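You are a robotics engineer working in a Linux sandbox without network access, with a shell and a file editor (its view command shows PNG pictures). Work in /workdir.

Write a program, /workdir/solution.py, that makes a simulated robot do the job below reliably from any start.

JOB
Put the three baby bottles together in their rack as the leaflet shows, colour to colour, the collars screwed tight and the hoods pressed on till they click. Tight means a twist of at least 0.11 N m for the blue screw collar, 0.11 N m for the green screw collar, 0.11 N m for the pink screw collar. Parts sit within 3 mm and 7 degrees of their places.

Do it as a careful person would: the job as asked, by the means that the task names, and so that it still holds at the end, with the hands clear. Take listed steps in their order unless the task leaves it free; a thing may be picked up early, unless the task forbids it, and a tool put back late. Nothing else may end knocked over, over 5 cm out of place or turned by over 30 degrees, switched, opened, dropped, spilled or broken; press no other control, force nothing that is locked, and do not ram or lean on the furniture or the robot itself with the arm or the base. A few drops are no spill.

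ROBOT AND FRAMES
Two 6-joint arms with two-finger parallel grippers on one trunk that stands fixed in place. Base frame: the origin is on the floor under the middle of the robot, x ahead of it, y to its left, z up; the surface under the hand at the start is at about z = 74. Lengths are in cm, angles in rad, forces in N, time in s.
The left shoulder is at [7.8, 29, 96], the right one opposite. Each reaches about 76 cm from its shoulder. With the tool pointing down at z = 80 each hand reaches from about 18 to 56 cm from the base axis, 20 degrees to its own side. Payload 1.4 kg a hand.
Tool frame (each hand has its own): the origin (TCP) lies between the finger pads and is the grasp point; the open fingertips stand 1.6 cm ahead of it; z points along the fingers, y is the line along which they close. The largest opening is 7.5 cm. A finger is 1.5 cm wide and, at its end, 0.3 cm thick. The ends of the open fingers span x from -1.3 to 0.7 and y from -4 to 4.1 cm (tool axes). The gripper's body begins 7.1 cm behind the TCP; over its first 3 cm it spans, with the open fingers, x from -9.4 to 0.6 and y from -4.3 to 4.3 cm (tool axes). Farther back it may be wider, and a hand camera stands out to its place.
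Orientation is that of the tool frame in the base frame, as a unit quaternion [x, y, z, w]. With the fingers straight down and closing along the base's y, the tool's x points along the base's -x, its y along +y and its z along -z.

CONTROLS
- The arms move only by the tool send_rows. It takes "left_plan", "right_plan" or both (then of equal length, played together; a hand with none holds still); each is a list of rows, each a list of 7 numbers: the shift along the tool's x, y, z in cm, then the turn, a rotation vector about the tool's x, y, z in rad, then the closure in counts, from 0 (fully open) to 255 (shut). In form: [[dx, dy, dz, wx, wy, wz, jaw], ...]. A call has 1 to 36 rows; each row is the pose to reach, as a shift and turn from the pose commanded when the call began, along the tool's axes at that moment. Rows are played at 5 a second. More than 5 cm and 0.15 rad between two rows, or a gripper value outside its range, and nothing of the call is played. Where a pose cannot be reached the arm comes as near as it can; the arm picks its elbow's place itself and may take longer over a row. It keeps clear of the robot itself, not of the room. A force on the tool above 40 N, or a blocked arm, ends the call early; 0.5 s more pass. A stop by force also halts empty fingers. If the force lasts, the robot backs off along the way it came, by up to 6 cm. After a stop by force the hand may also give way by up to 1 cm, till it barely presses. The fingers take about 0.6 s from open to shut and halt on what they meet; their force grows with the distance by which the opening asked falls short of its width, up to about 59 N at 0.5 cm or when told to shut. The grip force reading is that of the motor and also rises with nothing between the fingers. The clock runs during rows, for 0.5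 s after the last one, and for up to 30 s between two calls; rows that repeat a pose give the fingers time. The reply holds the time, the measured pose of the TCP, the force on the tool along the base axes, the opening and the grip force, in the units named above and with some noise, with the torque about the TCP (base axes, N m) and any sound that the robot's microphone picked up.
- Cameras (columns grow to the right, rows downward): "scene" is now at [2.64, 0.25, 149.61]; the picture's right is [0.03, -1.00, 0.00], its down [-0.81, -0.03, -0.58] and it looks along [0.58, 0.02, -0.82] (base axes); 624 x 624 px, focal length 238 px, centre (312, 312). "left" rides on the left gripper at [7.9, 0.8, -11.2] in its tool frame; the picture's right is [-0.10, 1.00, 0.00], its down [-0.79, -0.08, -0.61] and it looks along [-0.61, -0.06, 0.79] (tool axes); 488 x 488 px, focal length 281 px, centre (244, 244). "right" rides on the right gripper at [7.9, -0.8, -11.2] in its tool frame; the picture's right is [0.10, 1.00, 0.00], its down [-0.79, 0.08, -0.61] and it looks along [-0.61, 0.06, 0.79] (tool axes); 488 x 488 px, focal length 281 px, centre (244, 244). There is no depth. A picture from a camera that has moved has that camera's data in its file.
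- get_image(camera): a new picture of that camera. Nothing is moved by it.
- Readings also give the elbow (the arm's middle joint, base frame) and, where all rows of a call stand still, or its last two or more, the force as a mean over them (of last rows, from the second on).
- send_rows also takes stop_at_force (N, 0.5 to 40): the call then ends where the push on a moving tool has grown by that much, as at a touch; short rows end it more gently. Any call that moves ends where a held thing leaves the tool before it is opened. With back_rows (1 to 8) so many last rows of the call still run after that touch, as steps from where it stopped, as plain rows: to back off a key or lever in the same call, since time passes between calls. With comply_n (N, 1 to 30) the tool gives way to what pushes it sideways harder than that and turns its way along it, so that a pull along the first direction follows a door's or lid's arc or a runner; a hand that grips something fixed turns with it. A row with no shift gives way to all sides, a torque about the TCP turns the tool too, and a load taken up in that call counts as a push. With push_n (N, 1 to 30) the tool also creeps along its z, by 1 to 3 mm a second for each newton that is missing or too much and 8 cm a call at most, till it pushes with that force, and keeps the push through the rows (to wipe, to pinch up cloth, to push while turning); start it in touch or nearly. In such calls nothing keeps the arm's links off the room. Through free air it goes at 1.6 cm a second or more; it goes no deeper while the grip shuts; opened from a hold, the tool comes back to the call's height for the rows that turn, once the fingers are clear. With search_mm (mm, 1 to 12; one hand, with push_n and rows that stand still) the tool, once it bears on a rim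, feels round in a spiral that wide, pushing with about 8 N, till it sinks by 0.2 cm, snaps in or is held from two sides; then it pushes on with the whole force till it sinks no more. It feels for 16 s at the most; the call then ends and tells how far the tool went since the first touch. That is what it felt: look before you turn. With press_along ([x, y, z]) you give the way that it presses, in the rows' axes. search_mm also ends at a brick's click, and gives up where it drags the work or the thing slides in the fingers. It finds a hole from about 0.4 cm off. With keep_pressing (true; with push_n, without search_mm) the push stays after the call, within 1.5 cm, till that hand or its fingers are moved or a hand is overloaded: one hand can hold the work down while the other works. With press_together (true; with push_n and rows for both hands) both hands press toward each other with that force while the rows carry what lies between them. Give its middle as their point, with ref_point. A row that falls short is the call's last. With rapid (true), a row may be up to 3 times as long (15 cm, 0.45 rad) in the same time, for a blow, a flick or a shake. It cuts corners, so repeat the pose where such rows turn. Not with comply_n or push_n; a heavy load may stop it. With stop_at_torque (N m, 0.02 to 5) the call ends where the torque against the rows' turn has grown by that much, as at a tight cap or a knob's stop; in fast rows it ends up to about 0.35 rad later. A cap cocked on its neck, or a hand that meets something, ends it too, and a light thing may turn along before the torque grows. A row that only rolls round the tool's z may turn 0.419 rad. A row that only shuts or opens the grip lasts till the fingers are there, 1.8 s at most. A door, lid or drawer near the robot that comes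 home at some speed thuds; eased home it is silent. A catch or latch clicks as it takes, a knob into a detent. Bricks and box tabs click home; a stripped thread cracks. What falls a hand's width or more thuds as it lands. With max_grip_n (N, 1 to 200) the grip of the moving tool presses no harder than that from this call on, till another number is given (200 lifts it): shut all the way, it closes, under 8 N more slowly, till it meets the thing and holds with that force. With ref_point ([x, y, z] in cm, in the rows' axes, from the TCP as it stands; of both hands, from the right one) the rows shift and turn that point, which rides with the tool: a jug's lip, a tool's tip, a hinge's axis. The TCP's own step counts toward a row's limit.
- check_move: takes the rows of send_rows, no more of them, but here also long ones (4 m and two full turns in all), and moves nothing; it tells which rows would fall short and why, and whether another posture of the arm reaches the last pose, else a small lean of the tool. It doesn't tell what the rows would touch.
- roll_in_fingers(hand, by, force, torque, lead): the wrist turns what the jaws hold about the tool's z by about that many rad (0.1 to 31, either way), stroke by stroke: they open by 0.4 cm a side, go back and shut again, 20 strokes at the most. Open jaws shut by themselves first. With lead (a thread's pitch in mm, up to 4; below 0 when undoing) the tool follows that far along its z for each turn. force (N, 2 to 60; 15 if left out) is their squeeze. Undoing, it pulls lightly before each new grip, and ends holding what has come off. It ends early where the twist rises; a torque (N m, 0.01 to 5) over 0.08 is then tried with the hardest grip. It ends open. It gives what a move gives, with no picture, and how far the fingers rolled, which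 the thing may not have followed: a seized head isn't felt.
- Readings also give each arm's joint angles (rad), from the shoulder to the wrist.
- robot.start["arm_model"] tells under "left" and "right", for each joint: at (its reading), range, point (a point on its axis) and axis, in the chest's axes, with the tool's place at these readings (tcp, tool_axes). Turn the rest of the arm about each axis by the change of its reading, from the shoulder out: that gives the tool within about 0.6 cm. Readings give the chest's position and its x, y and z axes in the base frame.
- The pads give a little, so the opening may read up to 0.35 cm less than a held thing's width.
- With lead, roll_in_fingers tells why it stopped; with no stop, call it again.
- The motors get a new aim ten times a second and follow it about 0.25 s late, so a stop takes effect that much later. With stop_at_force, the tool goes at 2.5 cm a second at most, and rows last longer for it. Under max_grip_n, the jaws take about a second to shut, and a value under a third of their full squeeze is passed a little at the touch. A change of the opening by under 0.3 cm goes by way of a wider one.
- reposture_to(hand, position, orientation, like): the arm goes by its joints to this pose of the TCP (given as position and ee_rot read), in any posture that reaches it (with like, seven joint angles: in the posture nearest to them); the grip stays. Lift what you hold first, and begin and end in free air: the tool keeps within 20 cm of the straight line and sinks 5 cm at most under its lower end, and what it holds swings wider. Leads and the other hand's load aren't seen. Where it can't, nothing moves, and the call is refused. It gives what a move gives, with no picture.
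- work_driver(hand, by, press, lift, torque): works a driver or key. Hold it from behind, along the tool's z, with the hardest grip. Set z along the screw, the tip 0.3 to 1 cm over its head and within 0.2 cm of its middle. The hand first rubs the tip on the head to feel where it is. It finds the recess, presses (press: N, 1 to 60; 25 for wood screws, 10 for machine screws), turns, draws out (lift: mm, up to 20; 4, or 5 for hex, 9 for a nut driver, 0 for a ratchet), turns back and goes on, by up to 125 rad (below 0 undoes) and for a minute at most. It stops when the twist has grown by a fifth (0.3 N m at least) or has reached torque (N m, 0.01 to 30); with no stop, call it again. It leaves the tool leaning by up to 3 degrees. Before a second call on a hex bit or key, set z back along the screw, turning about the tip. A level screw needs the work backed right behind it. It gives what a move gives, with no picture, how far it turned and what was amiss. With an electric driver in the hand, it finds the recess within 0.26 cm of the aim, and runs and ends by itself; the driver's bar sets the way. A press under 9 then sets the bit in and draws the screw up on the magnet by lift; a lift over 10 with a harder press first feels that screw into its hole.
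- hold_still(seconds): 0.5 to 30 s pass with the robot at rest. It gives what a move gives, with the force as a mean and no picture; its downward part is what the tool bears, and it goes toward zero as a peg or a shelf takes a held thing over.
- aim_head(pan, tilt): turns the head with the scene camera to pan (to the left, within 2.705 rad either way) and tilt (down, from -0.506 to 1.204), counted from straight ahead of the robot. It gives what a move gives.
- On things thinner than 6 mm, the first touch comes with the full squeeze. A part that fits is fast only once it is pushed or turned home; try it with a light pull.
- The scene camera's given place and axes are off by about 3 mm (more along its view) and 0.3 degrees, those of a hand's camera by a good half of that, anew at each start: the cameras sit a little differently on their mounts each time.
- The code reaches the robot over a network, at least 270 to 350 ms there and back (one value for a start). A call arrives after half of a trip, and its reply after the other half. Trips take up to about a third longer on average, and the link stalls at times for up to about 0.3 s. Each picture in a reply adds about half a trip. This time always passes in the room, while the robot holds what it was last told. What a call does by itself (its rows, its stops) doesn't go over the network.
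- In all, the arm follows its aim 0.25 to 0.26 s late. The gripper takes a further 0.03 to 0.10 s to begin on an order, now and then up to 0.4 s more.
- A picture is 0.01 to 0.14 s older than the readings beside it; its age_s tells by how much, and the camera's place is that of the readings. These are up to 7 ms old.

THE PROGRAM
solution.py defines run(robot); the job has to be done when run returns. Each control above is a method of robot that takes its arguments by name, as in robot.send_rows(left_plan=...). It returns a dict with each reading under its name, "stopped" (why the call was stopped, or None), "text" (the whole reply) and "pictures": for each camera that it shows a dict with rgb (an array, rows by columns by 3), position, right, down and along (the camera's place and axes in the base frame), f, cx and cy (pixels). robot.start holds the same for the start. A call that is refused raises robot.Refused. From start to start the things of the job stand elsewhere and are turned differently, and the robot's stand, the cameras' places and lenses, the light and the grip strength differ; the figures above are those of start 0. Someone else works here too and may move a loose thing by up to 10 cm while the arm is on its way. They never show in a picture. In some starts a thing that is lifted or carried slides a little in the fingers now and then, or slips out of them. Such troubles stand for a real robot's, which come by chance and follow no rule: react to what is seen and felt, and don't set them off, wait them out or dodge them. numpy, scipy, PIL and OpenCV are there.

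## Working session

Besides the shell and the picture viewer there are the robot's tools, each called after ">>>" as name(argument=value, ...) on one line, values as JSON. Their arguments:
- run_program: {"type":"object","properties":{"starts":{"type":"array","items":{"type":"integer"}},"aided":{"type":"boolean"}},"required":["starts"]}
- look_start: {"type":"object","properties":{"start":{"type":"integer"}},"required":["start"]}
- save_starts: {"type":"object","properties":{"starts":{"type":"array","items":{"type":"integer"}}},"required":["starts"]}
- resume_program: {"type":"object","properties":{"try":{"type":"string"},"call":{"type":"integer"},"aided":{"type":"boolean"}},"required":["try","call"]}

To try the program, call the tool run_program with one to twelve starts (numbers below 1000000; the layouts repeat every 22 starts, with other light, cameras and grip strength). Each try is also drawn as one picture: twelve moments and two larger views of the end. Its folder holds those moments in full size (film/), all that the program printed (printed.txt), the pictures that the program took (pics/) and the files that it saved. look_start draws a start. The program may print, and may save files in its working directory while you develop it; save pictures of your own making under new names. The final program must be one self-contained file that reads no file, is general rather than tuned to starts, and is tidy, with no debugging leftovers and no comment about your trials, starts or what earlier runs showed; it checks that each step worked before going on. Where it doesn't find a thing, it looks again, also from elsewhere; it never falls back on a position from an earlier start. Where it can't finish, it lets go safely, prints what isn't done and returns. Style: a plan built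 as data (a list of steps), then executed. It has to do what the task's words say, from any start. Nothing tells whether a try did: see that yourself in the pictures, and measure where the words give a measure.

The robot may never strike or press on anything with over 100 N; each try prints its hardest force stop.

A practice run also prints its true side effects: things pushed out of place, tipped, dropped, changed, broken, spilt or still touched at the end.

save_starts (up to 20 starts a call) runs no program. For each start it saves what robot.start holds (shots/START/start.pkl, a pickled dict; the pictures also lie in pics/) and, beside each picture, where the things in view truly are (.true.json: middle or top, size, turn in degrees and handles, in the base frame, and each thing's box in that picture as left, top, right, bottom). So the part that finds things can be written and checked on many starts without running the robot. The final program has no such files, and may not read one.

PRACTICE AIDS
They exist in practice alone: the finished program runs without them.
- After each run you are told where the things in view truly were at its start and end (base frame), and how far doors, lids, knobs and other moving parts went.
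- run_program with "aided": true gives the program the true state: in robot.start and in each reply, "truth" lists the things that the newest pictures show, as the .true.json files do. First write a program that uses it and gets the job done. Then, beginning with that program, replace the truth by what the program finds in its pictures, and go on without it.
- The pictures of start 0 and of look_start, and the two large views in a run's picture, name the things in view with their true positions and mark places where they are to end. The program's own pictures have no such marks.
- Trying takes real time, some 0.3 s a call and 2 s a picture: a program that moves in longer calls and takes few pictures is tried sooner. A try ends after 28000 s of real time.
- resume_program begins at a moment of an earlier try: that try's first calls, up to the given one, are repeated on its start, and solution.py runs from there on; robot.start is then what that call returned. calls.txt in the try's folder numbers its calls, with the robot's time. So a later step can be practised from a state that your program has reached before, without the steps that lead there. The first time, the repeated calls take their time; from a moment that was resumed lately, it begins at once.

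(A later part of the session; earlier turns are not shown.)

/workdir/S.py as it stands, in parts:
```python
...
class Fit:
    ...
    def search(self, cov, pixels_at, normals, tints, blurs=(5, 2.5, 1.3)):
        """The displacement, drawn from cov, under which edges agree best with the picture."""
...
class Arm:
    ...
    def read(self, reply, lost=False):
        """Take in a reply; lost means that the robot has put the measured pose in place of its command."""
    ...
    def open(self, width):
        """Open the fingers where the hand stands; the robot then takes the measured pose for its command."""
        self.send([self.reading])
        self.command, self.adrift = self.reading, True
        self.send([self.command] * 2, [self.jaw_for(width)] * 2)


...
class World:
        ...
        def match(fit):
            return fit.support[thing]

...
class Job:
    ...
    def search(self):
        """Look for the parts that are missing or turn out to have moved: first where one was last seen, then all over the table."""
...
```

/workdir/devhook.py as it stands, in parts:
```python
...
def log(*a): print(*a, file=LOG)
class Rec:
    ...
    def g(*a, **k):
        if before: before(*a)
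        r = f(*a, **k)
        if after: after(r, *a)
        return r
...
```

```bash
cd /workdir; n=$(grep -n "heard: thud" runs/066_start267/log.txt | head -1 | cut -d: -f1); grep -nE "^(STEP|PICK|SET_|FOUND|INSP)" runs/066_start267/log.txt | head -32 | cut -c1-200; echo $n
```

```text
1:STEP survey #0 t=0 cpu=1
32:FOUND blue collar[ 60 -42]t7 green collar[ 37 -36]t0 pink collar[ 34 -19]t0 blue hood[ 51 -47]t0 green hood[ 56 -19]t0 pink hood[ 50 -32]t0 insert[37 -1]t0 insert[53 12]t0 insert[38 44]t0 blue bott
33:STEP secure tube None #32 t=52.3 cpu=27
34:STEP seat bottle blue #32 t=52.3 cpu=27
35:PICK blue bottle [56.75  6.09 78.9 ] t0 left lean 30 w5.10 d0 final True fall 0.00 rest [45.72  2.13 74.8 ] t0
50:SET_IN blue bottle [56.3   6.28 82.17] t1 left lean 30 w5.09 d0 final True fall 0.00 rest [45.76  2.13 74.8 ] t0
75:STEP seat bottle green #59 t=121.0 cpu=33
76:PICK green bottle [44.69 41.56 78.9 ] t0 left lean 24 w5.10 d0 final True fall 0.00 rest [45.75 -7.13 74.8 ] t0
89:SET_IN green bottle [44.35 41.69 82.72] t1 left lean 23 w5.07 d0 final True fall 0.00 rest [45.74 -7.16 74.8 ] t0
121:STEP seat bottle pink #91 t=174.1 cpu=38
122:PICK pink bottle [28.96 12.12 79.7 ] t0 right lean 12 w5.10 d0 final True fall 0.00 rest [ 45.71 -16.42  74.8 ] t0
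133:SET_IN pink bottle [28.63 11.86 83.37] t0 right lean 12 w5.00 d0 final True fall 0.00 rest [ 45.72 -16.45  74.8 ] t0
152:STEP seat tube blue #117 t=219.1 cpu=41
156:PICK tube [36.75 15.19 76.15] t79 left lean 84 w4.02 d0 final True fall 0.80 rest [45.72  2.04 76.79] t0
168:SET_IN tube [36.74 15.27 80.14] t80 left lean 85 w3.85 d0 final True fall 0.90 rest [45.71  2.04 76.79] t0
220:STEP seat tube green #162 t=298.8 cpu=53
225:PICK tube [34.64 29.01 76.12] t78 left lean -78 w0.82 d2.2 final False fall 0.05 rest [35.05 -8.86 74.43] t79
238:SET_DOWN tube [34.74 28.82 80.05] t79 left lean -78 w0.77 d2.2 final False fall 0.05 rest [32.1   1.65 74.43] t79
244:PICK tube [29.91  5.43 75.32] t79 right lean 72 w4.02 d0 final True fall 0.90 rest [45.7  -7.08 76.78] t0
251:PICK tube [31.3   5.09 75.32] t78 right lean 72 w4.02 d0 final True fall 0.90 rest [45.68 -7.07 76.78] t0
261:SET_IN tube [31.91  5.65 79.74] t78 right lean 70 w3.86 d0 final True fall 1.40 rest [45.68 -7.07 76.78] t0
287:STEP seat tube pink #205 t=391.7 cpu=69
288:PICK tube [43.16 31.64 76.07] t78 left lean 72 w4.02 d0 final True fall 0.90 rest [ 45.73 -16.39  76.8 ] t0
299:SET_IN tube [43.44 31.56 80.  ] t77 left lean 72 w3.85 d0 final True fall 1.20 rest [ 45.72 -16.39  76.8 ] t0
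321:STEP seat insert blue #230 t=436.8 cpu=73
322:PICK insert [37.56 43.74 74.86] t0 left lean 12 w2.22 d0 final True fall 0.00 rest [45.71  1.98 84.85] t0
333:SET_IN insert [37.97 43.88 79.02] t1 left lean 12 w2.26 d0 final True fall 0.30 rest [45.71  1.98 84.85] t0
371:STEP free_hands #262 t=489.1 cpu=80
373:STEP seat insert blue #263 t=493.8 cpu=80
456:FOUND blue collar[ 60 -42]t11 green collar[ 36 -36]t0 pink collar[ 34 -19]t0 blue hood[ 51 -48]t0 pink hood[ 50 -32]t0 teat[28 -8]t0 teat[ 50 -39]t0 insert[36 -2]t0 insert[51 12]t0 green hood[ 56 
457:PICK insert [50.74 11.7  75.64] t0 left lean 18 w2.22 d0 final True fall 0.15 rest [45.76  1.99 84.84] t0
469:SET_IN insert [51.03 11.73 79.55] t2 left lean 18 w2.21 d0 final True fall 0.30 rest [45.76  1.99 84.84] t0
351
```

```bash
cd /workdir; sed -n '164,219p;333,371p' runs/066_start267/log.txt | sed -E 's/ dq \[[^]]*\]//; s/ T \[[^]]*\]//; s/  +/ /g' | cut -c1-210
```

```text
 #126 t=240.8 l 2r at [37.43 11.84 77.41] miss [ 0.06 -0.06 0.15] F [-2.4 3. 2.3] w 5.91
 #127 closed 3.75 16.9
 #128 t=245.6 l 5r at [37.33 11.91 81.24] miss [-0.05 0.05 -0.07] F [-0.4 1.1 -5.5] w 3.75
 #129 LOOK q=0.90 n=347 l dp [-0.07 0.11 -0.02] dw [0.1 0.3 0.3] tube:[-0.07 0.12 -0.07]/1d s0.86n212 
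SET_IN tube [36.74 15.27 80.14] t80 left lean 85 w3.85 d0 final True fall 0.90 rest [45.71 2.04 76.79] t0
 #130 t=251.1 l 16r at [44.01 8.08 95.22] miss [-0.06 -0.24 0.05] F [ 0.5 -1.6 2.6] w 3.75
 second guess arm 0.56 -> kept
 #131 LOOK q=0.56 n=355 l dp [ 1.41 0.3 -1.45] dw [-0.2 -0.1 0.4] tube:[-0. -0. -0.02]/0d s0.79n211 
 #132 t=254.2 l 6r at [45.7 2.62 94.65] miss [0.1 0.09 0.39] F [-6.2 2.6 2.3] w 3.74
 second guess arm 0.54 -> kept
 second guess tube 0.72 -> kept
 #133 LOOK q=0.54 n=268 l dp [-0.15 -0.45 0.04] dw [ 0. 0.2 -0.2] tube:[-0. -0.02 -0.02]/0d s0.72n210 
 #134 t=258.5 l 7r at [45.19 2.3 88.36] miss [-0.4 -0.23 0.1 ] F [ 0.4 -2.3 3.8] w 3.74
 second guess arm 0.20 -> 0.81 TAKEN
 second guess tube 0.72 -> 0.87 TAKEN
 #135 LOOK q=0.78 n=355 l dp [-1.89 -0.25 2.65] dw [ 0.1 -1.2 -2.2] tube:[-0.18 0.04 0.21]/0d s0.87n199 
 #136 t=261.8 l 2r at [44.59 1.83 87.95] miss [-1.21 -0.83 -0.13] F [-6.7 0.3 4. ] w 3.74
 #137 t=263.1 l 2r at [44.85 2.08 88.05] miss [-1.04 -0.53 -0.11] F [-2.7 -1.5 1. ] w 3.74
 #138 t=264.6 l 2r at [45.28 2.45 88.14] miss [-0.61 -0.14 -0.02] F [-2. -1. 1.8] w 3.74
 #139 t=265.9 l 2r at [45.41 2.49 88.22] miss [-0.56 -0.13 -0. ] F [ 0. -0.2 1.2] w 3.74
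 #140 t=267.2 l 2r at [45.34 2.3 88.21] miss [-0.59 -0.27 0.04] F [-1.2 1. -0.8] w 3.74
 second guess arm 0.52 -> kept
 #141 LOOK q=0.52 n=470 l dp [-0.24 0.14 -0.08] dw [-0.1 0.2 -0.1] tube:[ 0. 0. -0.08]/1d s0.85n150 
 #142 t=269.6 l 2r at [45.44 2.52 88.1 ] miss [-0.44 -0.1 -0.1 ] F [ 0.5 -1.3 -0.3] w 3.74
 #143 t=270.9 l 2r at [45.57 2.55 88.16] miss [-0.33 -0.06 0.05] F [-1. 0.1 4. ] w 3.74
 #144 t=272.2 l 2r at [45.57 2.55 88.16] miss [-0.33 -0.06 0.05] F [-4. 1. 4.4] w 3.74
 #145 t=273.5 l 2r at [45.53 2.32 88.17] miss [-0.37 -0.24 0.05] F [-1.8 0.9 -0.5] w 3.74
 #146 t=274.9 l 2r at [45.63 2.38 88.16] miss [-0.32 -0.07 0.03] F [-1. 0.7 0.9] w 3.74
 DIP [1.31 1.89 2.46] offset [-0.04 -0.34 3.66]
 #147 t=276.2 l 2r at [45.4 2.48 86.69] miss [-0.01 0.02 -0.16] F [-3.3 0.6 3.5] w 3.74
 #148 t=277.4 l 2r at [45.41 2.5 86.44] miss [ 0.08 -0.01 0.11] F [-4. -0.1 4.5] w 3.74
 #149 t=278.7 l 2r at [45.37 2.45 86.37] miss [ 0.08 -0.09 0.49] F [-4.7 0.4 5.5] w 3.74
 dipped [-0.47 -0.22 1.87]
 second guess arm 0.53 -> kept
 #150 LOOK q=0.53 n=544 l dp [-0.02 0.02 -0.17] dw [-0.1 0.5 -0.1] tube:[ 0.01 0.01 -0.09]/1d s0.82n117 
 sits True tube [-0.33 -0.2 1.63] t3.1 2.7
 #151 t=281.6 l 4r at [44.95 2.42 85.86] miss [-0.16 -0.16 0.37] F [-0.6 0.9 5.3] w 3.74
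 ENTER tube True
 #154 t=286.1 l 4r at [45.1 2.49 88.59] miss [ 0.13 0.08 -0.32] F [ 5.1 -1.8 -5.4] w 5.77
 second guess arm 0.45 -> 0.63 TAKEN
 second guess tube 0.46 -> 0.86 TAKEN
 #155 LOOK q=0.69 n=335 l dp [-1.68 0.87 0.21] dw [0.2 0.2 0.9] tube:[-0.56 0.88 -0.76]/14d s0.86n7 
 #157 t=293.1 l 15r at [41.61 2.55 87.79] miss [ 0.14 0.33 -0.35] F [1.4 0.2 2.5] w 7.42
 second guess arm 0.59 -> kept
 #158 LOOK q=0.59 n=910 l dp [-0.73 -0.45 -0.47] dw [1.3 1.1 0.3] tube:[ 0. -0.01 0. ]/0d s0.34n92 
 second guess arm 0.61 -> kept
 second guess tube 0.34 -> 1.00 TAKEN
 #159 LOOK q=0.64 n=872 l dp [-0. -0.02 -0.02] dw [0. 0. 0.] tube:[-1.5 -0.61 -1.21]/19d s1.00n17 
 sits False tube [-0.17 -0.15 -1.44] t18.5
 #160 t=298.8 l 11r at [43.73 5.89 87.88] miss [-0.02 0.09 -0.26] F [-0.2 -0.7 2.8] w 7.42
 second guess arm 0.62 -> kept
 #161 LOOK q=0.62 n=956 l dp [-0.66 -0.11 0.39] dw [ 0.4 -0.7 0.6] tube:[-0.01 0. 0.01]/0d s0.49n104 teat:[-1.39 -1.28 0.01]/0d s1.00n35 
 second guess arm 0.64 -> kept
 second guess tube 0.50 -> 0.66 TAKEN
 #162 LOOK q=0.67 n=956 l dp [-0.04 0.03 0.02] dw [ 0.1 -0.1 0. ] tube:[ 0.12 0.16 -0.35]/2d s0.66n61 
 sits True tube [ 0.02 0.01 -0.34] t1.9
SET_IN insert [37.97 43.88 79.02] t1 left lean 12 w2.26 d0 final True fall 0.30 rest [45.71 1.98 84.85] t0
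 #242 t=462.0 l 13r at [45.15 2.06 90.68] miss [-0.44 -0.01 -0.21] F [-11.7 8.5 -3.6] w 2.16
 second guess arm 0.57 -> kept
 #243 LOOK q=0.57 n=1140 l dp [-0.61 0.03 -0.13] dw [0.4 0.6 1.8] insert:[-0.01 -0. 0.01]/0d s0.95n62 
 #244 t=465.1 l 4r at [45.4 1.97 88.91] miss [-0.2 -0.09 -0.09] F [-0.7 -0.8 3.8] w 2.16
 second guess arm 0.57 -> kept
 #245 LOOK q=0.57 n=1133 l dp [-0.03 0.08 -0.04] dw [0.2 0.1 0.4] insert:[-0.01 -0. 0.01]/0d s0.90n62 
 #246 t=467.6 l 2r at [45.64 2.09 88.87] miss [-0.05 0.11 -0.01] F [-1.9 1. -0.8] w 2.16
 #247 t=468.8 l 2r at [45.72 1.93 88.91] miss [ 0.02 -0.06 0.04] F [ 2.2 -1. 0.2] w 2.16
 DIP [0.61 1.06 1.51] offset [ 0.15 -0.14 1.61]
 #248 t=470.1 l 2r at [45.72 1.93 88.53] miss [ 0.08 -0.06 0.22] F [ 0. -0.6 2.8] w 2.16
 #249 t=471.4 l 2r at [45.47 2.09 87.43] miss [-0.14 0.09 -0.3 ] F [-6.2 3.3 0.6] w 2.16
 #250 t=472.7 l 2r at [45.35 2.17 87.18] miss [-0.05 0.04 0.14] F [ 1.7 -0.3 2.7] w 2.16
 dipped [-0.29 0.14 -0.12]
 second guess arm 0.58 -> kept
 #251 LOOK q=0.58 n=1069 l dp [-0.05 0. -0.02] dw [-0. 0.1 0.2] insert:[-0. -0. 0.01]/0d s0.91n56 
 sits True insert [-0.31 0.12 -0.14] t1.4 0.55
 ENTER insert True
 #253 t=476.5 !! heard: thud
 #254 t=478.4 l 4r at [45.22 2.21 89.54] miss [-0.06 0.01 -0.2 ] F [-12.6 8.4 -2.3] w 4.17
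 second guess arm 0.55 -> kept
 second guess insert 0.45 -> kept
 second guess insert 0.45 -> 0.68 TAKEN
 #255 LOOK q=0.54 n=1107 l dp [ 0.02 -0. -0.02] dw [0. 0.1 0.1] insert:[-0.32 0.73 -1.18]/16d s0.68n25 
 #257 t=483.8 l 8r at [41.41 2.27 92.51] miss [-0.07 0.1 -0.08] F [ 5.9 -5.7 0. ] w 7.47
 second guess arm 0.62 -> kept
 #258 LOOK q=0.62 n=868 l dp [-0.33 -0.16 0.01] dw [-0.5 -0.3 1. ] insert:[0. 0. 0.]/0d s0.17n40 
 second guess arm 0.63 -> kept
 second guess insert 0.15 -> 0.73 TAKEN
 #259 LOOK q=0.64 n=857 l dp [-0.04 -0.02 -0. ] dw [ 0. -0.2 0.1] insert:[-0.42 -0.32 -1.53]/2d s0.73n15 
 #260 t=489.1 l 10r at [43.87 5.83 92.54] miss [ 0.11 0.09 -0.04] F [-8.6 2.2 -2.6] w 7.47
 second guess arm 0.58 -> kept
 #261 LOOK q=0.58 n=984 l dp [-0.37 -0.06 0.1 ] dw [0.3 0.5 0.1] insert:[-0.02 -0.01 0.02]/0d s0.38n39 
 second guess arm 0.56 -> kept
 second guess insert 0.28 -> 0.69 TAKEN
 #262 LOOK q=0.58 n=989 l dp [-0. -0.02 0.01] dw [-0. -0. 0.] insert:[ 0.16 0.08 -0.24]/10d s0.69n36 
TROUBLE seat insert blue the insert did not stay in its seat
attempt:2244 < seat:1905 < set_in:2044 < check_seat:2064 < forget:1780
STEP free_hands #262 t=489.1 cpu=80
```

```bash
cd /workdir; sed -n '50,74p;89,151p' runs/066_start267/log.txt | sed -E 's/ dq \[[^]]*\]//; s/ T \[[^]]*\]//; s/  +/ /g' | cut -c1-190; python3 -c "
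import cv2,numpy as np
ims=[cv2.resize(cv2.imread(f'runs/066_start267/snap/{n:04d}.jpg'),(620,620),interpolation=cv2.INTER_AREA) for n in (91,117,131,133,141,162)]
cv2.imwrite('tmp/m.png',np.vstack([np.hstack(ims[i:i+3]) for i in (0,3)]))"
```

```text
SET_IN blue bottle [56.3 6.28 82.17] t1 left lean 30 w5.09 d0 final True fall 0.00 rest [45.76 2.13 74.8 ] t0
 #44 t=100.2 l 6r at [45.25 2.28 86.27] miss [-0.43 0.03 -0.37] F [ 1.1 -1.2 2. ] w 4.99
 second guess blue bottle 0.75 -> kept
 #45 LOOK q=0.82 n=899 l dp [ 0.07 0.06 -0.03] dw [ 0.3 -0. -0.1] blue bottle:[-0. -0. -0.01]/0d s0.75n283 
 #46 t=103.5 l 4r at [45.51 2.18 84.61] miss [-0.17 -0.08 0.09] F [-1.2 0. 3.1] w 4.99
 second guess blue bottle 0.75 -> kept
 #47 LOOK q=0.82 n=920 l dp [-0.07 0.02 -0.02] dw [-0. 0.1 -0.1] blue bottle:[-0.01 -0. -0.01]/0d s0.75n283 
 #48 t=106.2 l 2r at [45.77 2.2 84.46] miss [-0.13 0.15 -0.05] F [-2.9 2.2 2.1] w 4.99
 #49 t=107.5 l 2r at [45.9 2.03 84.54] miss [-0.01 -0.04 0.01] F [ 0.3 -0.6 -0.9] w 4.99
 second guess blue bottle 0.74 -> kept
 #50 LOOK q=0.82 n=924 l dp [-0.02 0.03 -0.03] dw [0.1 0.1 0.1] blue bottle:[-0. 0. -0.01]/0d s0.74n275 
 DIP [0.76 1.33 1.91] offset [ 0.25 -0.22 2.91]
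 #51 t=110.0 l 2r at [45.74 2.12 83.86] miss [ 0.01 -0.04 0.09] F [-1.2 1.3 2.6] w 4.99
 #52 t=111.3 l 2r at [45.57 2.24 83.16] miss [-0.02 0.01 0. ] F [-1.9 2.1 2.1] w 4.99
 #53 t=112.7 l 2r at [45.56 2.24 83.02] miss [ 0.13 -0.09 0.45] F [0.9 0.2 3.9] w 4.99
 dipped [-0.25 0.07 1.41]
 second guess blue bottle 0.75 -> kept
 #54 LOOK q=0.81 n=916 l dp [0.03 0.02 0.02] dw [ 0.1 -0.1 -0.1] blue bottle:[ 0. -0. -0.01]/0d s0.75n279 
 sits True blue bottle [-0.11 0.02 1.44] t1.5 1.62
 #55 t=115.9 l 5r at [45.55 2.17 81.73] miss [-0.07 -0.08 0.03] F [-0.5 -1.7 3.2] w 4.99
 ENTER blue bottle True
 #58 t=121.0 l 7r at [45.74 2.09 87.61] miss [ 0.15 -0.11 -0.19] F [-0.3 -0.7 -4.4] w 6.91
 second guess blue bottle 0.71 -> kept
 #59 LOOK q=0.81 n=895 l dp [-0.07 0.14 -0.05] dw [0.1 0.4 0. ] blue bottle:[-0.05 -0.04 0. ]/0d s0.71n206 
 sits True blue bottle [-0.08 -0.07 0. ] t0.1
SET_IN green bottle [44.35 41.69 82.72] t1 left lean 23 w5.07 d0 final True fall 0.00 rest [45.74 -7.16 74.8 ] t0
 #69 t=144.4 l 17r at [45.14 -7.5 85.54] miss [-0.63 -0.29 -0.95] F [-11.8 11.1 -3.7] w 4.97
 second guess green bottle 0.67 -> kept
 #70 LOOK q=0.78 n=859 l dp [ 0.34 -0.29 0.53] dw [-0.1 -0.6 -0.3] green bottle:[-0. 0. 0.01]/0d s0.67n275 
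 #71 t=147.5 l 4r at [45.74 -6.99 84.12] miss [-0.05 0.19 -0.27] F [ 10.5 -10.7 -0.3] w 5.0
 second guess arm 0.45 -> 0.83 TAKEN
 second guess green bottle 0.68 -> kept
 #72 LOOK q=0.83 n=820 l dp [-0.38 0.26 -0.57] dw [ 0.7 0.2 -0. ] green bottle:[-0.01 -0. 0. ]/0d s0.68n273 
 #73 t=150.3 l 2r at [45.77 -7.16 84.01] miss [-0.11 0.14 -0.36] F [ 4.9 -4.9 -2.4] w 5.0
 #74 t=151.8 l 2r at [46.08 -7.51 84.54] miss [ 0.18 -0.2 0.19] F [ 8.2 -8.8 -2.1] w 5.0
 #75 t=153.1 l 2r at [45.8 -7.27 84.54] miss [-0.12 0.07 0.05] F [-3.5 4.4 -1.7] w 5.0
 #76 t=154.4 l 2r at [46.05 -7.47 84.35] miss [ 0.16 -0.15 0. ] F [-2.6 2.5 2.4] w 5.0
 #77 t=155.7 l 2r at [45.97 -7.45 84.04] miss [ 0.1 -0.15 -0.26] F [ 1.8 -1.6 -0.9] w 5.0
 second guess green bottle 0.66 -> kept
 #78 LOOK q=0.83 n=850 l dp [ 0.03 0.09 -0.03] dw [ 0.2 0.2 -0. ] green bottle:[-0. -0. 0.]/0d s0.66n273 
 #79 t=158.0 l 2r at [46. -7.29 84.63] miss [ 0.07 -0. 0.28] F [ 8.1 -8.4 -1.7] w 5.0
 #80 t=159.3 l 2r at [45.8 -7.19 83.8 ] miss [-0.13 0.09 -0.55] F [-5.2 5. 1. ] w 5.0
 #81 t=160.6 l 2r at [45.77 -7.12 84.35] miss [-0.13 0.14 0. ] F [ 7.7 -8.2 -1. ] w 5.0
 #82 t=161.8 l 2r at [45.85 -7.17 84.36] miss [-0.07 0.1 -0.03] F [ 0.5 -0.5 -0.2] w 5.0
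 #83 t=163.2 l 2r at [45.82 -7.22 84.36] miss [-0.09 0.05 -0.03] F [-0.7 1. 0.3] w 5.0
 DIP [0.72 1.29 1.87] offset [ 0.12 -0.15 2.87]
 #84 t=164.4 l 2r at [45.58 -7. 82.96] miss [-0.12 0.1 -0.68] F [-10.9 10.6 -0.9] w 5.0
 #85 t=165.7 l 2r at [45.66 -7.03 83. ] miss [ 0.06 -0.01 -0.03] F [ 6.4 -6.6 -3. ] w 5.0
 dipped [-0.16 0.17 1.51]
 second guess green bottle 0.67 -> kept
 #86 LOOK q=0.87 n=832 l dp [-0.03 -0.03 0. ] dw [-0.1 0. 0. ] green bottle:[ 0. -0. -0.]/0d s0.67n273 
 sits True green bottle [-0.17 0.13 1.5 ] t0.4 1.62
 #87 t=169.1 l 5r at [45.6 -7.21 81.47] miss [-0.08 -0.11 -0.12] F [-2.6 3.5 3.4] w 5.0
 ENTER green bottle True
 #90 t=174.1 l 7r at [45.99 -7.59 88.2 ] miss [ 0.39 -0.4 0.4 ] F [-5.3 5.4 1. ] w 7.0
 #91 LOOK q=0.85 n=908 l dp [ 0.04 0.2 -0.21] dw [0.7 0.4 0.2] green bottle:[ 0.01 0.04 -0.04]/0d s0.84n202 
 sits True green bottle [-0.02 0.05 -0.04] t0.2
STEP seat bottle pink #91 t=174.1 cpu=38
PICK pink bottle [28.96 12.12 79.7 ] t0 right lean 12 w5.10 d0 final True fall 0.00 rest [ 45.71 -16.42 74.8 ] t0
 #93 t=180.3 l 15r at [ 26.18 31.73 114.98] miss [-0.45 -0.2 0.31] F [ 1.4 -2.3 4.1] w 7.0
 #94 t=184.4 r 15r at [28.15 11.67 88.05] miss [-0.42 0.22 -0.2 ] F [ -6.2 -10.7 -2.2] w 7.01
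 #95 LOOK q=0.88 n=780 r dp [ 0.72 -0.16 -0.04] dw [-0.7 -0.7 0.1] pink bottle:[-0.19 0.02 0. ]/2d s0.93n209 tube:[-0.31 0.23 -0. ]/1d s0.89n79 
 #96 t=188.1 r 8r at [28.69 11.86 82.34] miss [ 0.04 -0.08 -0.35] F [1.4 1.1 3.7] w 7.01
 #97 LOOK q=0.84 n=546 r dp [ 0.07 -0.3 -0.2 ] dw [-0.6 0. -0.2] pink bottle:[ 0.06 -0. -0.01]/1d s0.84n271 
 #98 t=190.8 r 4r at [28.84 11.97 81.38] miss [ 0.09 -0.04 -0.11] F [3.6 4.8 1.3] w 7.01
 #99 t=192.1 r 2r at [28.78 11.99 81.37] miss [ 0.02 -0.02 -0.01] F [ 1.6 2.6 -0.2] w 7.01
 #100 closed 4.9 34.7
 #101 t=196.3 r 5r at [28.63 11.79 85.07] miss [-0.04 -0.25 -0.29] F [-0.5 -1. -4.2] w 4.9
 #102 LOOK q=0.91 n=459 r dp [-0.03 -0.07 -0.07] dw [-0.2 0.1 -0.1] pink bottle:[-0.02 0.01 -0.02]/0d s0.87n258 
SET_IN pink bottle [28.63 11.86 83.37] t0 right lean 12 w5.00 d0 final True fall 0.00 rest [ 45.72 -16.45 74.8 ] t0
 #103 t=201.5 r 14r at [ 45.31 -16.7 86.12] miss [-0.3 -0.2 -0.23] F [0.4 0.5 1.6] w 4.9
 #104 LOOK q=0.84 n=958 r dp [0.15 0.22 0.42] dw [-0.1 -0.3 -0. ] pink bottle:[-0. -0. 0.01]/0d s0.79n256 
 #105 t=204.2 r 4r at [ 45.52 -16.48 84.36] miss [-0.08 0.02 0.11] F [-0.2 0.1 3.1] w 4.9
 #106 LOOK q=0.84 n=867 r dp [-0.07 0.03 0.06] dw [0. 0.1 0.1] pink bottle:[0. 0. 0.]/0d s0.84n256 
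 #107 t=206.5 r 2r at [ 45.93 -16.35 84.23] miss [ 0.05 0.03 -0. ] F [-4.2 -1. 1.5] w 4.9
 #108 LOOK q=0.83 n=880 r dp [ 0.02 -0.02 0.03] dw [-0.1 0. -0. ] pink bottle:[-0. -0. 0.]/0d s0.85n255 
 DIP [0.73 1.31 1.88] offset [0.45 0.16 2.88]
 #109 t=208.7 r 2r at [ 45.74 -16.44 83.42] miss [-0. 0. -0.1] F [-3.9 -1.6 -0.2] w 4.9
 #110 t=210.0 r 2r at [ 45.57 -16.5 82.82] miss [-0.02 -0.01 -0.11] F [-3.3 -1.9 1.1] w 4.9
 #111 t=211.3 r 2r at [ 45.52 -16.52 82.3 ] miss [ 0.1 0.03 -0.06] F [-4.7 -1.6 1.6] w 4.9
 dipped [-0.24 -0.07 0.94]
 #112 LOOK q=0.81 n=758 r dp [0.03 0.01 0.07] dw [-0. -0. 0.1] pink bottle:[-0.01 0. 0. ]/0d s0.82n226 
 sits True pink bottle [-0.09 -0.03 0.98] t1.4 1.62
 #113 t=213.9 r 4r at [ 45.48 -16.51 81.57] miss [-0.17 -0.04 0.11] F [7.4 2.9 0.2] w 4.9
 ENTER pink bottle True
 #116 t=219.1 r 7r at [ 45.57 -16.48 87.84] miss [0.1 0.04 0.05] F [-0.3 -0.9 -5.1] w 6.91
 #117 LOOK q=0.85 n=982 r dp [-0.05 -0. -0.07] dw [-0.1 0.2 -0.1] pink bottle:[-0.07 0.03 -0.04]/0d s0.82n191 
 sits True pink bottle [-0.07 0.03 -0.04] t0.2
```

View /workdir/tmp/m.png

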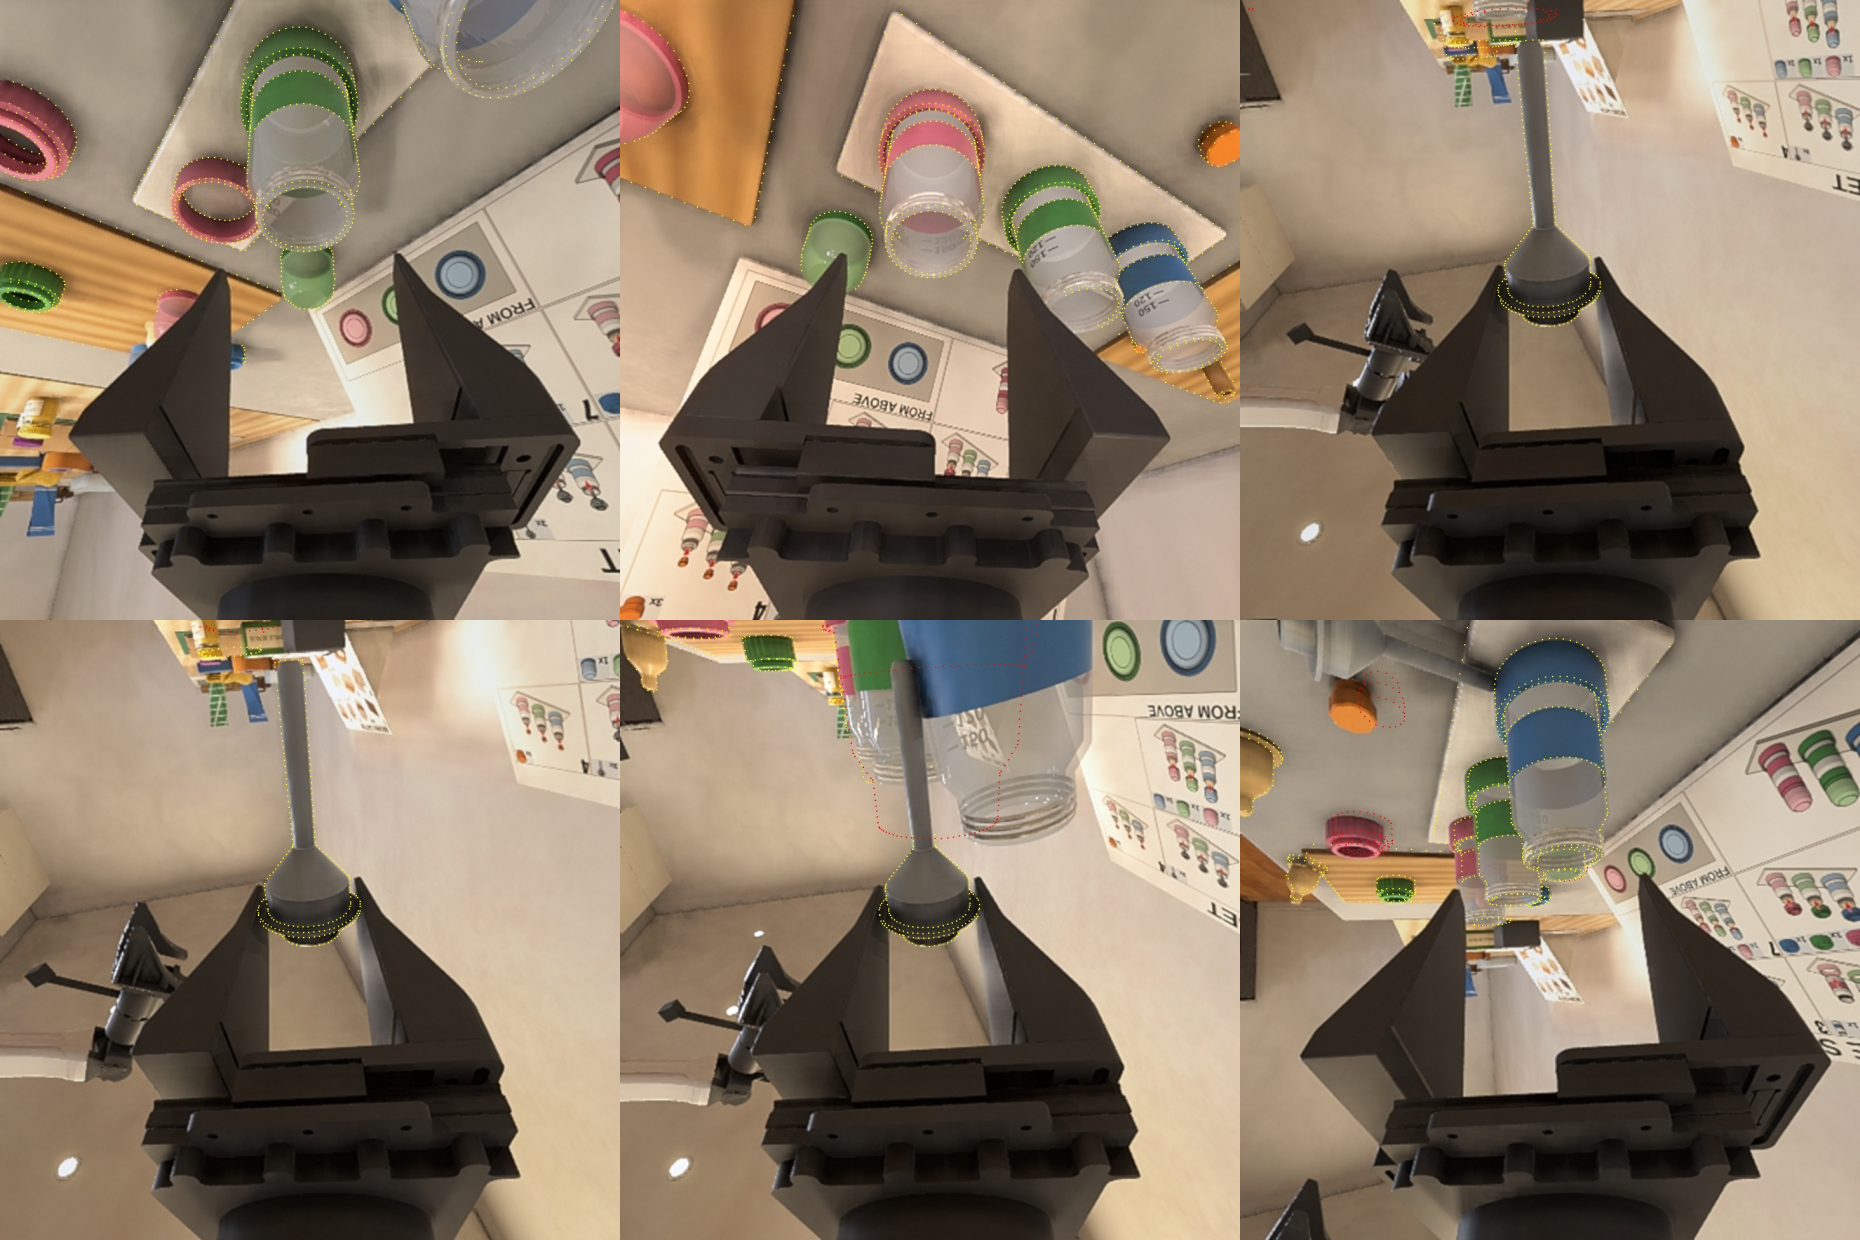

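```bash
cd /workdir; cat > tmp/st1.py <<'EOF'
import re,glob
for f in sorted(glob.glob('runs/06[56]*/log.txt')):
    L=open(f).read().split('\n')
    for i,l in enumerate(L):
        if l.startswith('SET_IN tube'):
            out=[f[14:17],re.search(r'lean (\S+)',l)[1]]
            for m in L[i+1:]:
                if re.match('STEP|SET_|PICK|TROUB',m): break
                if 'ENTER' in m: out.append('||')
                if g:=re.search(r'#(\d+) LOOK q=(\S+) n=(\d+) . dp \[([^\]]*)\].*?tube:.*? s(\S+?)n(\d+)',m):
                    d=sum(float(x)**2 for x in g[4].split())**.5
                    out.append(f'#{g[1]} s{g[5]}n{g[6]}' if '||' in out else f'q{g[2][1:]}n{int(g[3])-int(g[6])}d{d:.1f}')
                if '||' in out and (g:=re.search(r'sits (\w+) tube \[([^\]]*)\] (\S+)',m)): out.append(g[1][0]+g[2].split()[2]+g[3])
            print(*out)
EOF
python3 tmp/st1.py | cut -c1-190
```

```text
243 77 q.79n263d0.4 q.72n188d0.1
243 76 q.87n269d0.1 q.79n192d0.0 q.75n342d0.3 q.75n304d0.0 q.79n546d0.1 || #141 s0.96n90 T0.21t0.2
243 89 q.80n95d0.3 q.87n51d0.1 q.72n360d0.4 q.72n488d0.1 || #166 s0.81n101 T0.25t0.3
243 72 q.81n367d0.3 q.91n172d0.1 q.82n469d0.3 q.80n579d0.1 || #206 s0.99n82 T0.04t0.1
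244 72 q.78n277d0.4 q.79n219d0.1 q.83n317d0.2 q.80n493d0.1 || #155 s0.99n92 T0.14t0.2
244 -66 q.85n455d0.3 q.83n333d0.1 q.79n475d0.1 q.77n445d0.1 q.77n521d0.0 || #179 s0.95n122 #182 s0.56n104 #183 s0.92n103 T0.14t0.3
244 90 q.00n0d0.0 q.00n0d0.0 q.85n226d0.2 q.83n399d0.1 || #209 s0.90n80 T0.09t0.1
247 72 q.79n279d0.5 q.78n199d0.1 q.88n323d0.4 q.87n455d0.0 || #132 s1.00n88 T0.06t0.2
247 89 q.91n35d0.1
247 82 q.83n77d0.2 q.80n79d0.1 q.94n320d0.3 q.86n551d0.0 || #160 s0.99n76 T0.06t0.2
247 72 q.72n252d0.3 q.74n126d0.1 q.88n318d0.9 q.91n256d0.0 q.83n466d0.1 || #206 s0.93n94 T0.05t0.2
248 78 q.80n159d0.3 q.86n53d0.1 q.92n222d0.3 q.87n215d0.1 q.82n394d0.1 || #158 s0.90n94 T0.15t0.2
248 -72 q.91n389d0.4 q.92n226d0.1 q.90n439d0.2 q.91n390d0.1 q.89n488d0.0 || #207 s0.97n124 #210 s0.65n98 #211 s0.95n98 T0.03t0.2
248 54 q.93n457d0.2 q.90n316d0.1 q.88n599d0.1 q.89n551d0.1 q.88n715d0.1 || #236 s0.93n132 T0.08t0.1
252 -78 q.96n551d0.4 q.94n561d0.1 q.92n794d0.2 q.91n827d0.0 q.91n833d0.0 || #165 s0.95n131 #168 s0.60n104 #169 s0.96n101 T0.19t0.5
252 72 q.81n286d0.4 q.80n275d0.0 q.81n378d0.2 q.83n499d0.1 || #194 s1.00n87 T0.19t0.3
252 -48 q.94n714d0.2 q.94n586d0.1 q.93n594d0.1 q.93n550d0.1 || #218 s0.88n112 #221 s0.66n102 #222 s0.95n105 T0.09t0.0
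256 -36 q.83n870d0.1 q.78n558d0.1 q.78n631d0.1 q.79n644d0.0 || #139 s0.78n101 #142 s0.94n104 #143 s0.94n104 T0.13t0.1
256 72 q.88n235d0.4 q.83n165d0.1 q.80n374d0.3 q.86n586d0.0 || #167 s1.00n88 T0.19t0.2
256 -60 q.88n650d0.3 q.86n672d0.1 q.88n769d0.1 q.88n769d0.0 || #195 s0.92n116 #198 s0.62n103 #199 s0.88n101 T0.12t0.1
258 72 q.86n254d0.4 q.81n180d0.1 q.90n245d0.2 q.87n468d0.1 || #136 s0.84n62 T-0.39t0.2
258 -25 q.90n1116d0.2 q.92n834d0.0 q.92n844d0.0 q.93n858d0.0 || #162 s0.90n107 #165 s0.90n104 #166 s0.94n103 T0.1t0.1
258 -66 q.90n618d0.2 q.93n435d0.1 q.91n601d0.2 q.92n622d0.0 || #190 s0.97n120 #193 s0.64n97 #194 s0.96n104 T0.12t0.3
260 67 q.72n259d0.5 q.75n198d0.1 q.76n388d0.2 q.76n496d0.1 || #134 s0.94n96 T0.19t0.1
260 72 q.85n256d0.1 q.74n183d0.2 q.80n377d0.1 q.85n596d0.1 || #158 s0.74n61 T-0.58t0.4
260 65 q.87n433d0.1 q.86n253d0.1 q.85n538d0.1 q.85n645d0.0 || #185 s0.87n118 T0.02t0.4
261 -36 q.91n726d0.3 q.93n706d0.1 q.90n686d0.1 q.91n696d0.1 q.91n664d0.1 || #161 s0.70n91 #164 s0.54n103 #165 s0.92n101 T0.11t0.2
261 78 q.83n175d0.1 q.87n93d0.1 q.78n321d0.2 q.78n539d0.0 || #190 s0.97n75 T0.03t0.2
261 72 q.81n206d0.0 q.86n175d0.2
261 69 q.85n219d0.2 q.87n180d0.1 q.82n379d0.2 q.77n520d0.0 || #218 s0.94n102 T0.06t0.2
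264 72 q.71n286d0.5 q.70n173d0.1 q.68n324d0.2 q.71n523d0.1 || #141 s0.91n81 T0.28t0.3
264 84 q.67n78d0.2 q.75n46d0.1 q.65n294d0.2 q.77n450d0.1 || #166 s0.82n99 T0.22t0.4
264 71 q.79n232d0.1 q.79n138d0.1 q.74n315d0.3 q.65n534d0.0 || #189 s0.99n84 T0.16t0.3
267 85 q.56n144d2.0 q.54n58d0.5 q.78n156d3.3 q.52n320d0.3 q.53n427d0.2 || #155 s0.86n7 #158 s0.34n92 #159 s1.00n17 F-1.44t18.5 #161 s0.49n104 #162 s0.66n61 T-0.34t1.9
267 70 q.59n233d1.0 q.64n201d1.8 q.47n442d0.5 q.53n571d0.0 || #205 s0.67n52 T-0.33t0.2
267 72 q.77n234d1.0 q.83n192d0.2 q.59n359d0.3 q.55n549d0.1 || #230 s1.00n92 T0.16t0.2
268 -42 q.92n652d0.3 q.92n777d0.0 q.90n716d0.0 q.92n711d0.1 q.93n724d0.1 || #138 s0.77n102 #141 s0.66n102 #142 s0.93n107 T0.18t0.2
268 70 q.86n239d0.3 q.84n209d0.1 q.72n465d0.2 q.81n635d0.1 || #183 s0.97n100 T0.23t0.1
268 -23 q.89n701d0.3 q.92n694d0.0 q.93n731d0.0 q.93n747d0.0 || #211 s0.85n109 #214 s0.68n104 #215 s0.95n101 T0.06t1.2
271 72 q.69n311d0.2 q.63n211d0.1 q.78n294d0.1 q.71n576d0.2 || #177 s1.00n87 T0.21t0.2
271 70 q.69n260d0.1 q.65n248d0.1 q.74n429d0.1 q.76n584d0.0 || #203 s0.84n94 T0.05t0.2
271 72 q.80n205d0.1 q.78n182d0.2 q.69n286d0.1 q.68n425d0.0 || #244 s1.00n89 T0.2t0.2
272 -37 q.89n725d0.2 q.93n681d0.1 q.92n703d0.0 q.92n694d0.0 q.93n701d0.1 || #149 s0.88n97 #152 s0.90n97 #153 s0.95n98 T0.13t0.2
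272 -29 q.90n709d0.2 q.91n690d0.1 q.89n782d0.1 q.91n764d0.1 q.89n767d0.0 || #180 s0.79n99 #183 s0.96n103 #184 s0.95n107 T0.12t0.3
272 71 q.77n345d0.3 q.81n280d0.3 q.86n446d0.1 q.86n544d0.1 || #211 s1.00n81 T0.03t0.2
273 70 q.84n258d0.5 q.79n226d0.1 q.85n388d0.4 q.81n527d0.1 || #137 s0.96n71 T-0.41t0.2
273 72 q.68n191d0.2 q.83n173d0.1 q.73n305d0.1 q.75n555d0.1 || #163 s0.93n90 T0.27t0.1
273 -35 q.89n777d0.2 q.87n688d0.1 q.89n752d0.1 q.89n772d0.1 || #189 s0.76n91 #192 s0.81n96 #193 s0.90n98 T0.09t0.3
274 -78 q.91n571d0.2 q.90n570d0.2 q.87n784d0.1 q.89n815d0.1 || #134 s0.92n131 #137 s0.63n106 #138 s0.89n104 T0.19t0.4
274 72 q.81n271d0.4 q.75n218d0.1 q.74n384d0.1 q.80n554d0.1 || #162 s0.96n93 T0.22t0.4
274 -48 q.89n707d0.2 q.87n591d0.1 q.90n565d0.2 q.92n584d0.1 q.91n552d0.1 || #187 s0.86n115 #190 s0.52n102 #191 s0.87n104 T0.19t0.3
275 -36 q.87n882d0.5 q.83n539d0.1 q.85n457d0.0 q.86n478d0.0 || #160 s0.76n94 #163 s0.95n98 #164 s0.93n103 T0.1t0.1
275 -66 q.87n452d0.4 q.91n227d0.1 q.89n376d0.1 q.89n437d0.1 || #189 s0.92n122 #192 s0.60n98 #193 s0.95n94 T0.13t0.4
275 90 q.00n0d0.0 q.00n0d0.0 q.92n258d0.3 q.79n482d0.1 || #217 s0.95n74 T0.07t0.1
276 72 q.78n228d0.6 q.77n196d0.1 q.67n363d0.3 q.57n457d0.1 || #161 s1.00n85 T0.28t0.2
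276 72 q.75n258d0.4 q.78n177d0.3 q.77n305d0.2 q.78n522d0.1 || #187 s0.94n90 T0.13t0.4
276 78 q.78n159d0.3 q.81n49d0.1 q.79n317d0.2 q.71n417d0.1 || #214 s0.90n106 T0.33t0.1
277 89 q.90n21d0.5 q.81n63d0.5 q.62n182d0.9 q.71n194d0.1 q.63n367d0.2 || #145 s0.78n116 T0.36t0.2
277 71 q.78n256d0.6 q.83n170d0.1 q.83n408d0.4 q.85n603d0.2 || #187 s0.97n91 T0.06t0.1
277 72 q.78n266d0.3 q.86n109d0.0 q.85n389d0.1 q.85n531d0.1 || #228 s0.88n77 T-0.65t0.2
279 -48 q.92n741d0.6 q.90n884d0.1 q.91n871d0.0 q.92n786d0.0 || #175 s0.85n108 #178 s0.90n99 #179 s0.94n109 T0.14t0.1
279 78 q.80n211d0.1 q.75n210d0.1 q.76n381d0.3 q.74n396d0.1 q.75n643d0.0 || #204 s0.85n60 F-0.81t0.1 #207 s0.65n103 #208 s0.95n106 T0.19t0.4
279 47 q.93n541d0.1 q.88n427d0.1 q.89n667d0.1 q.86n725d0.1 || #246 s0.95n125 T0.08t0.1
```

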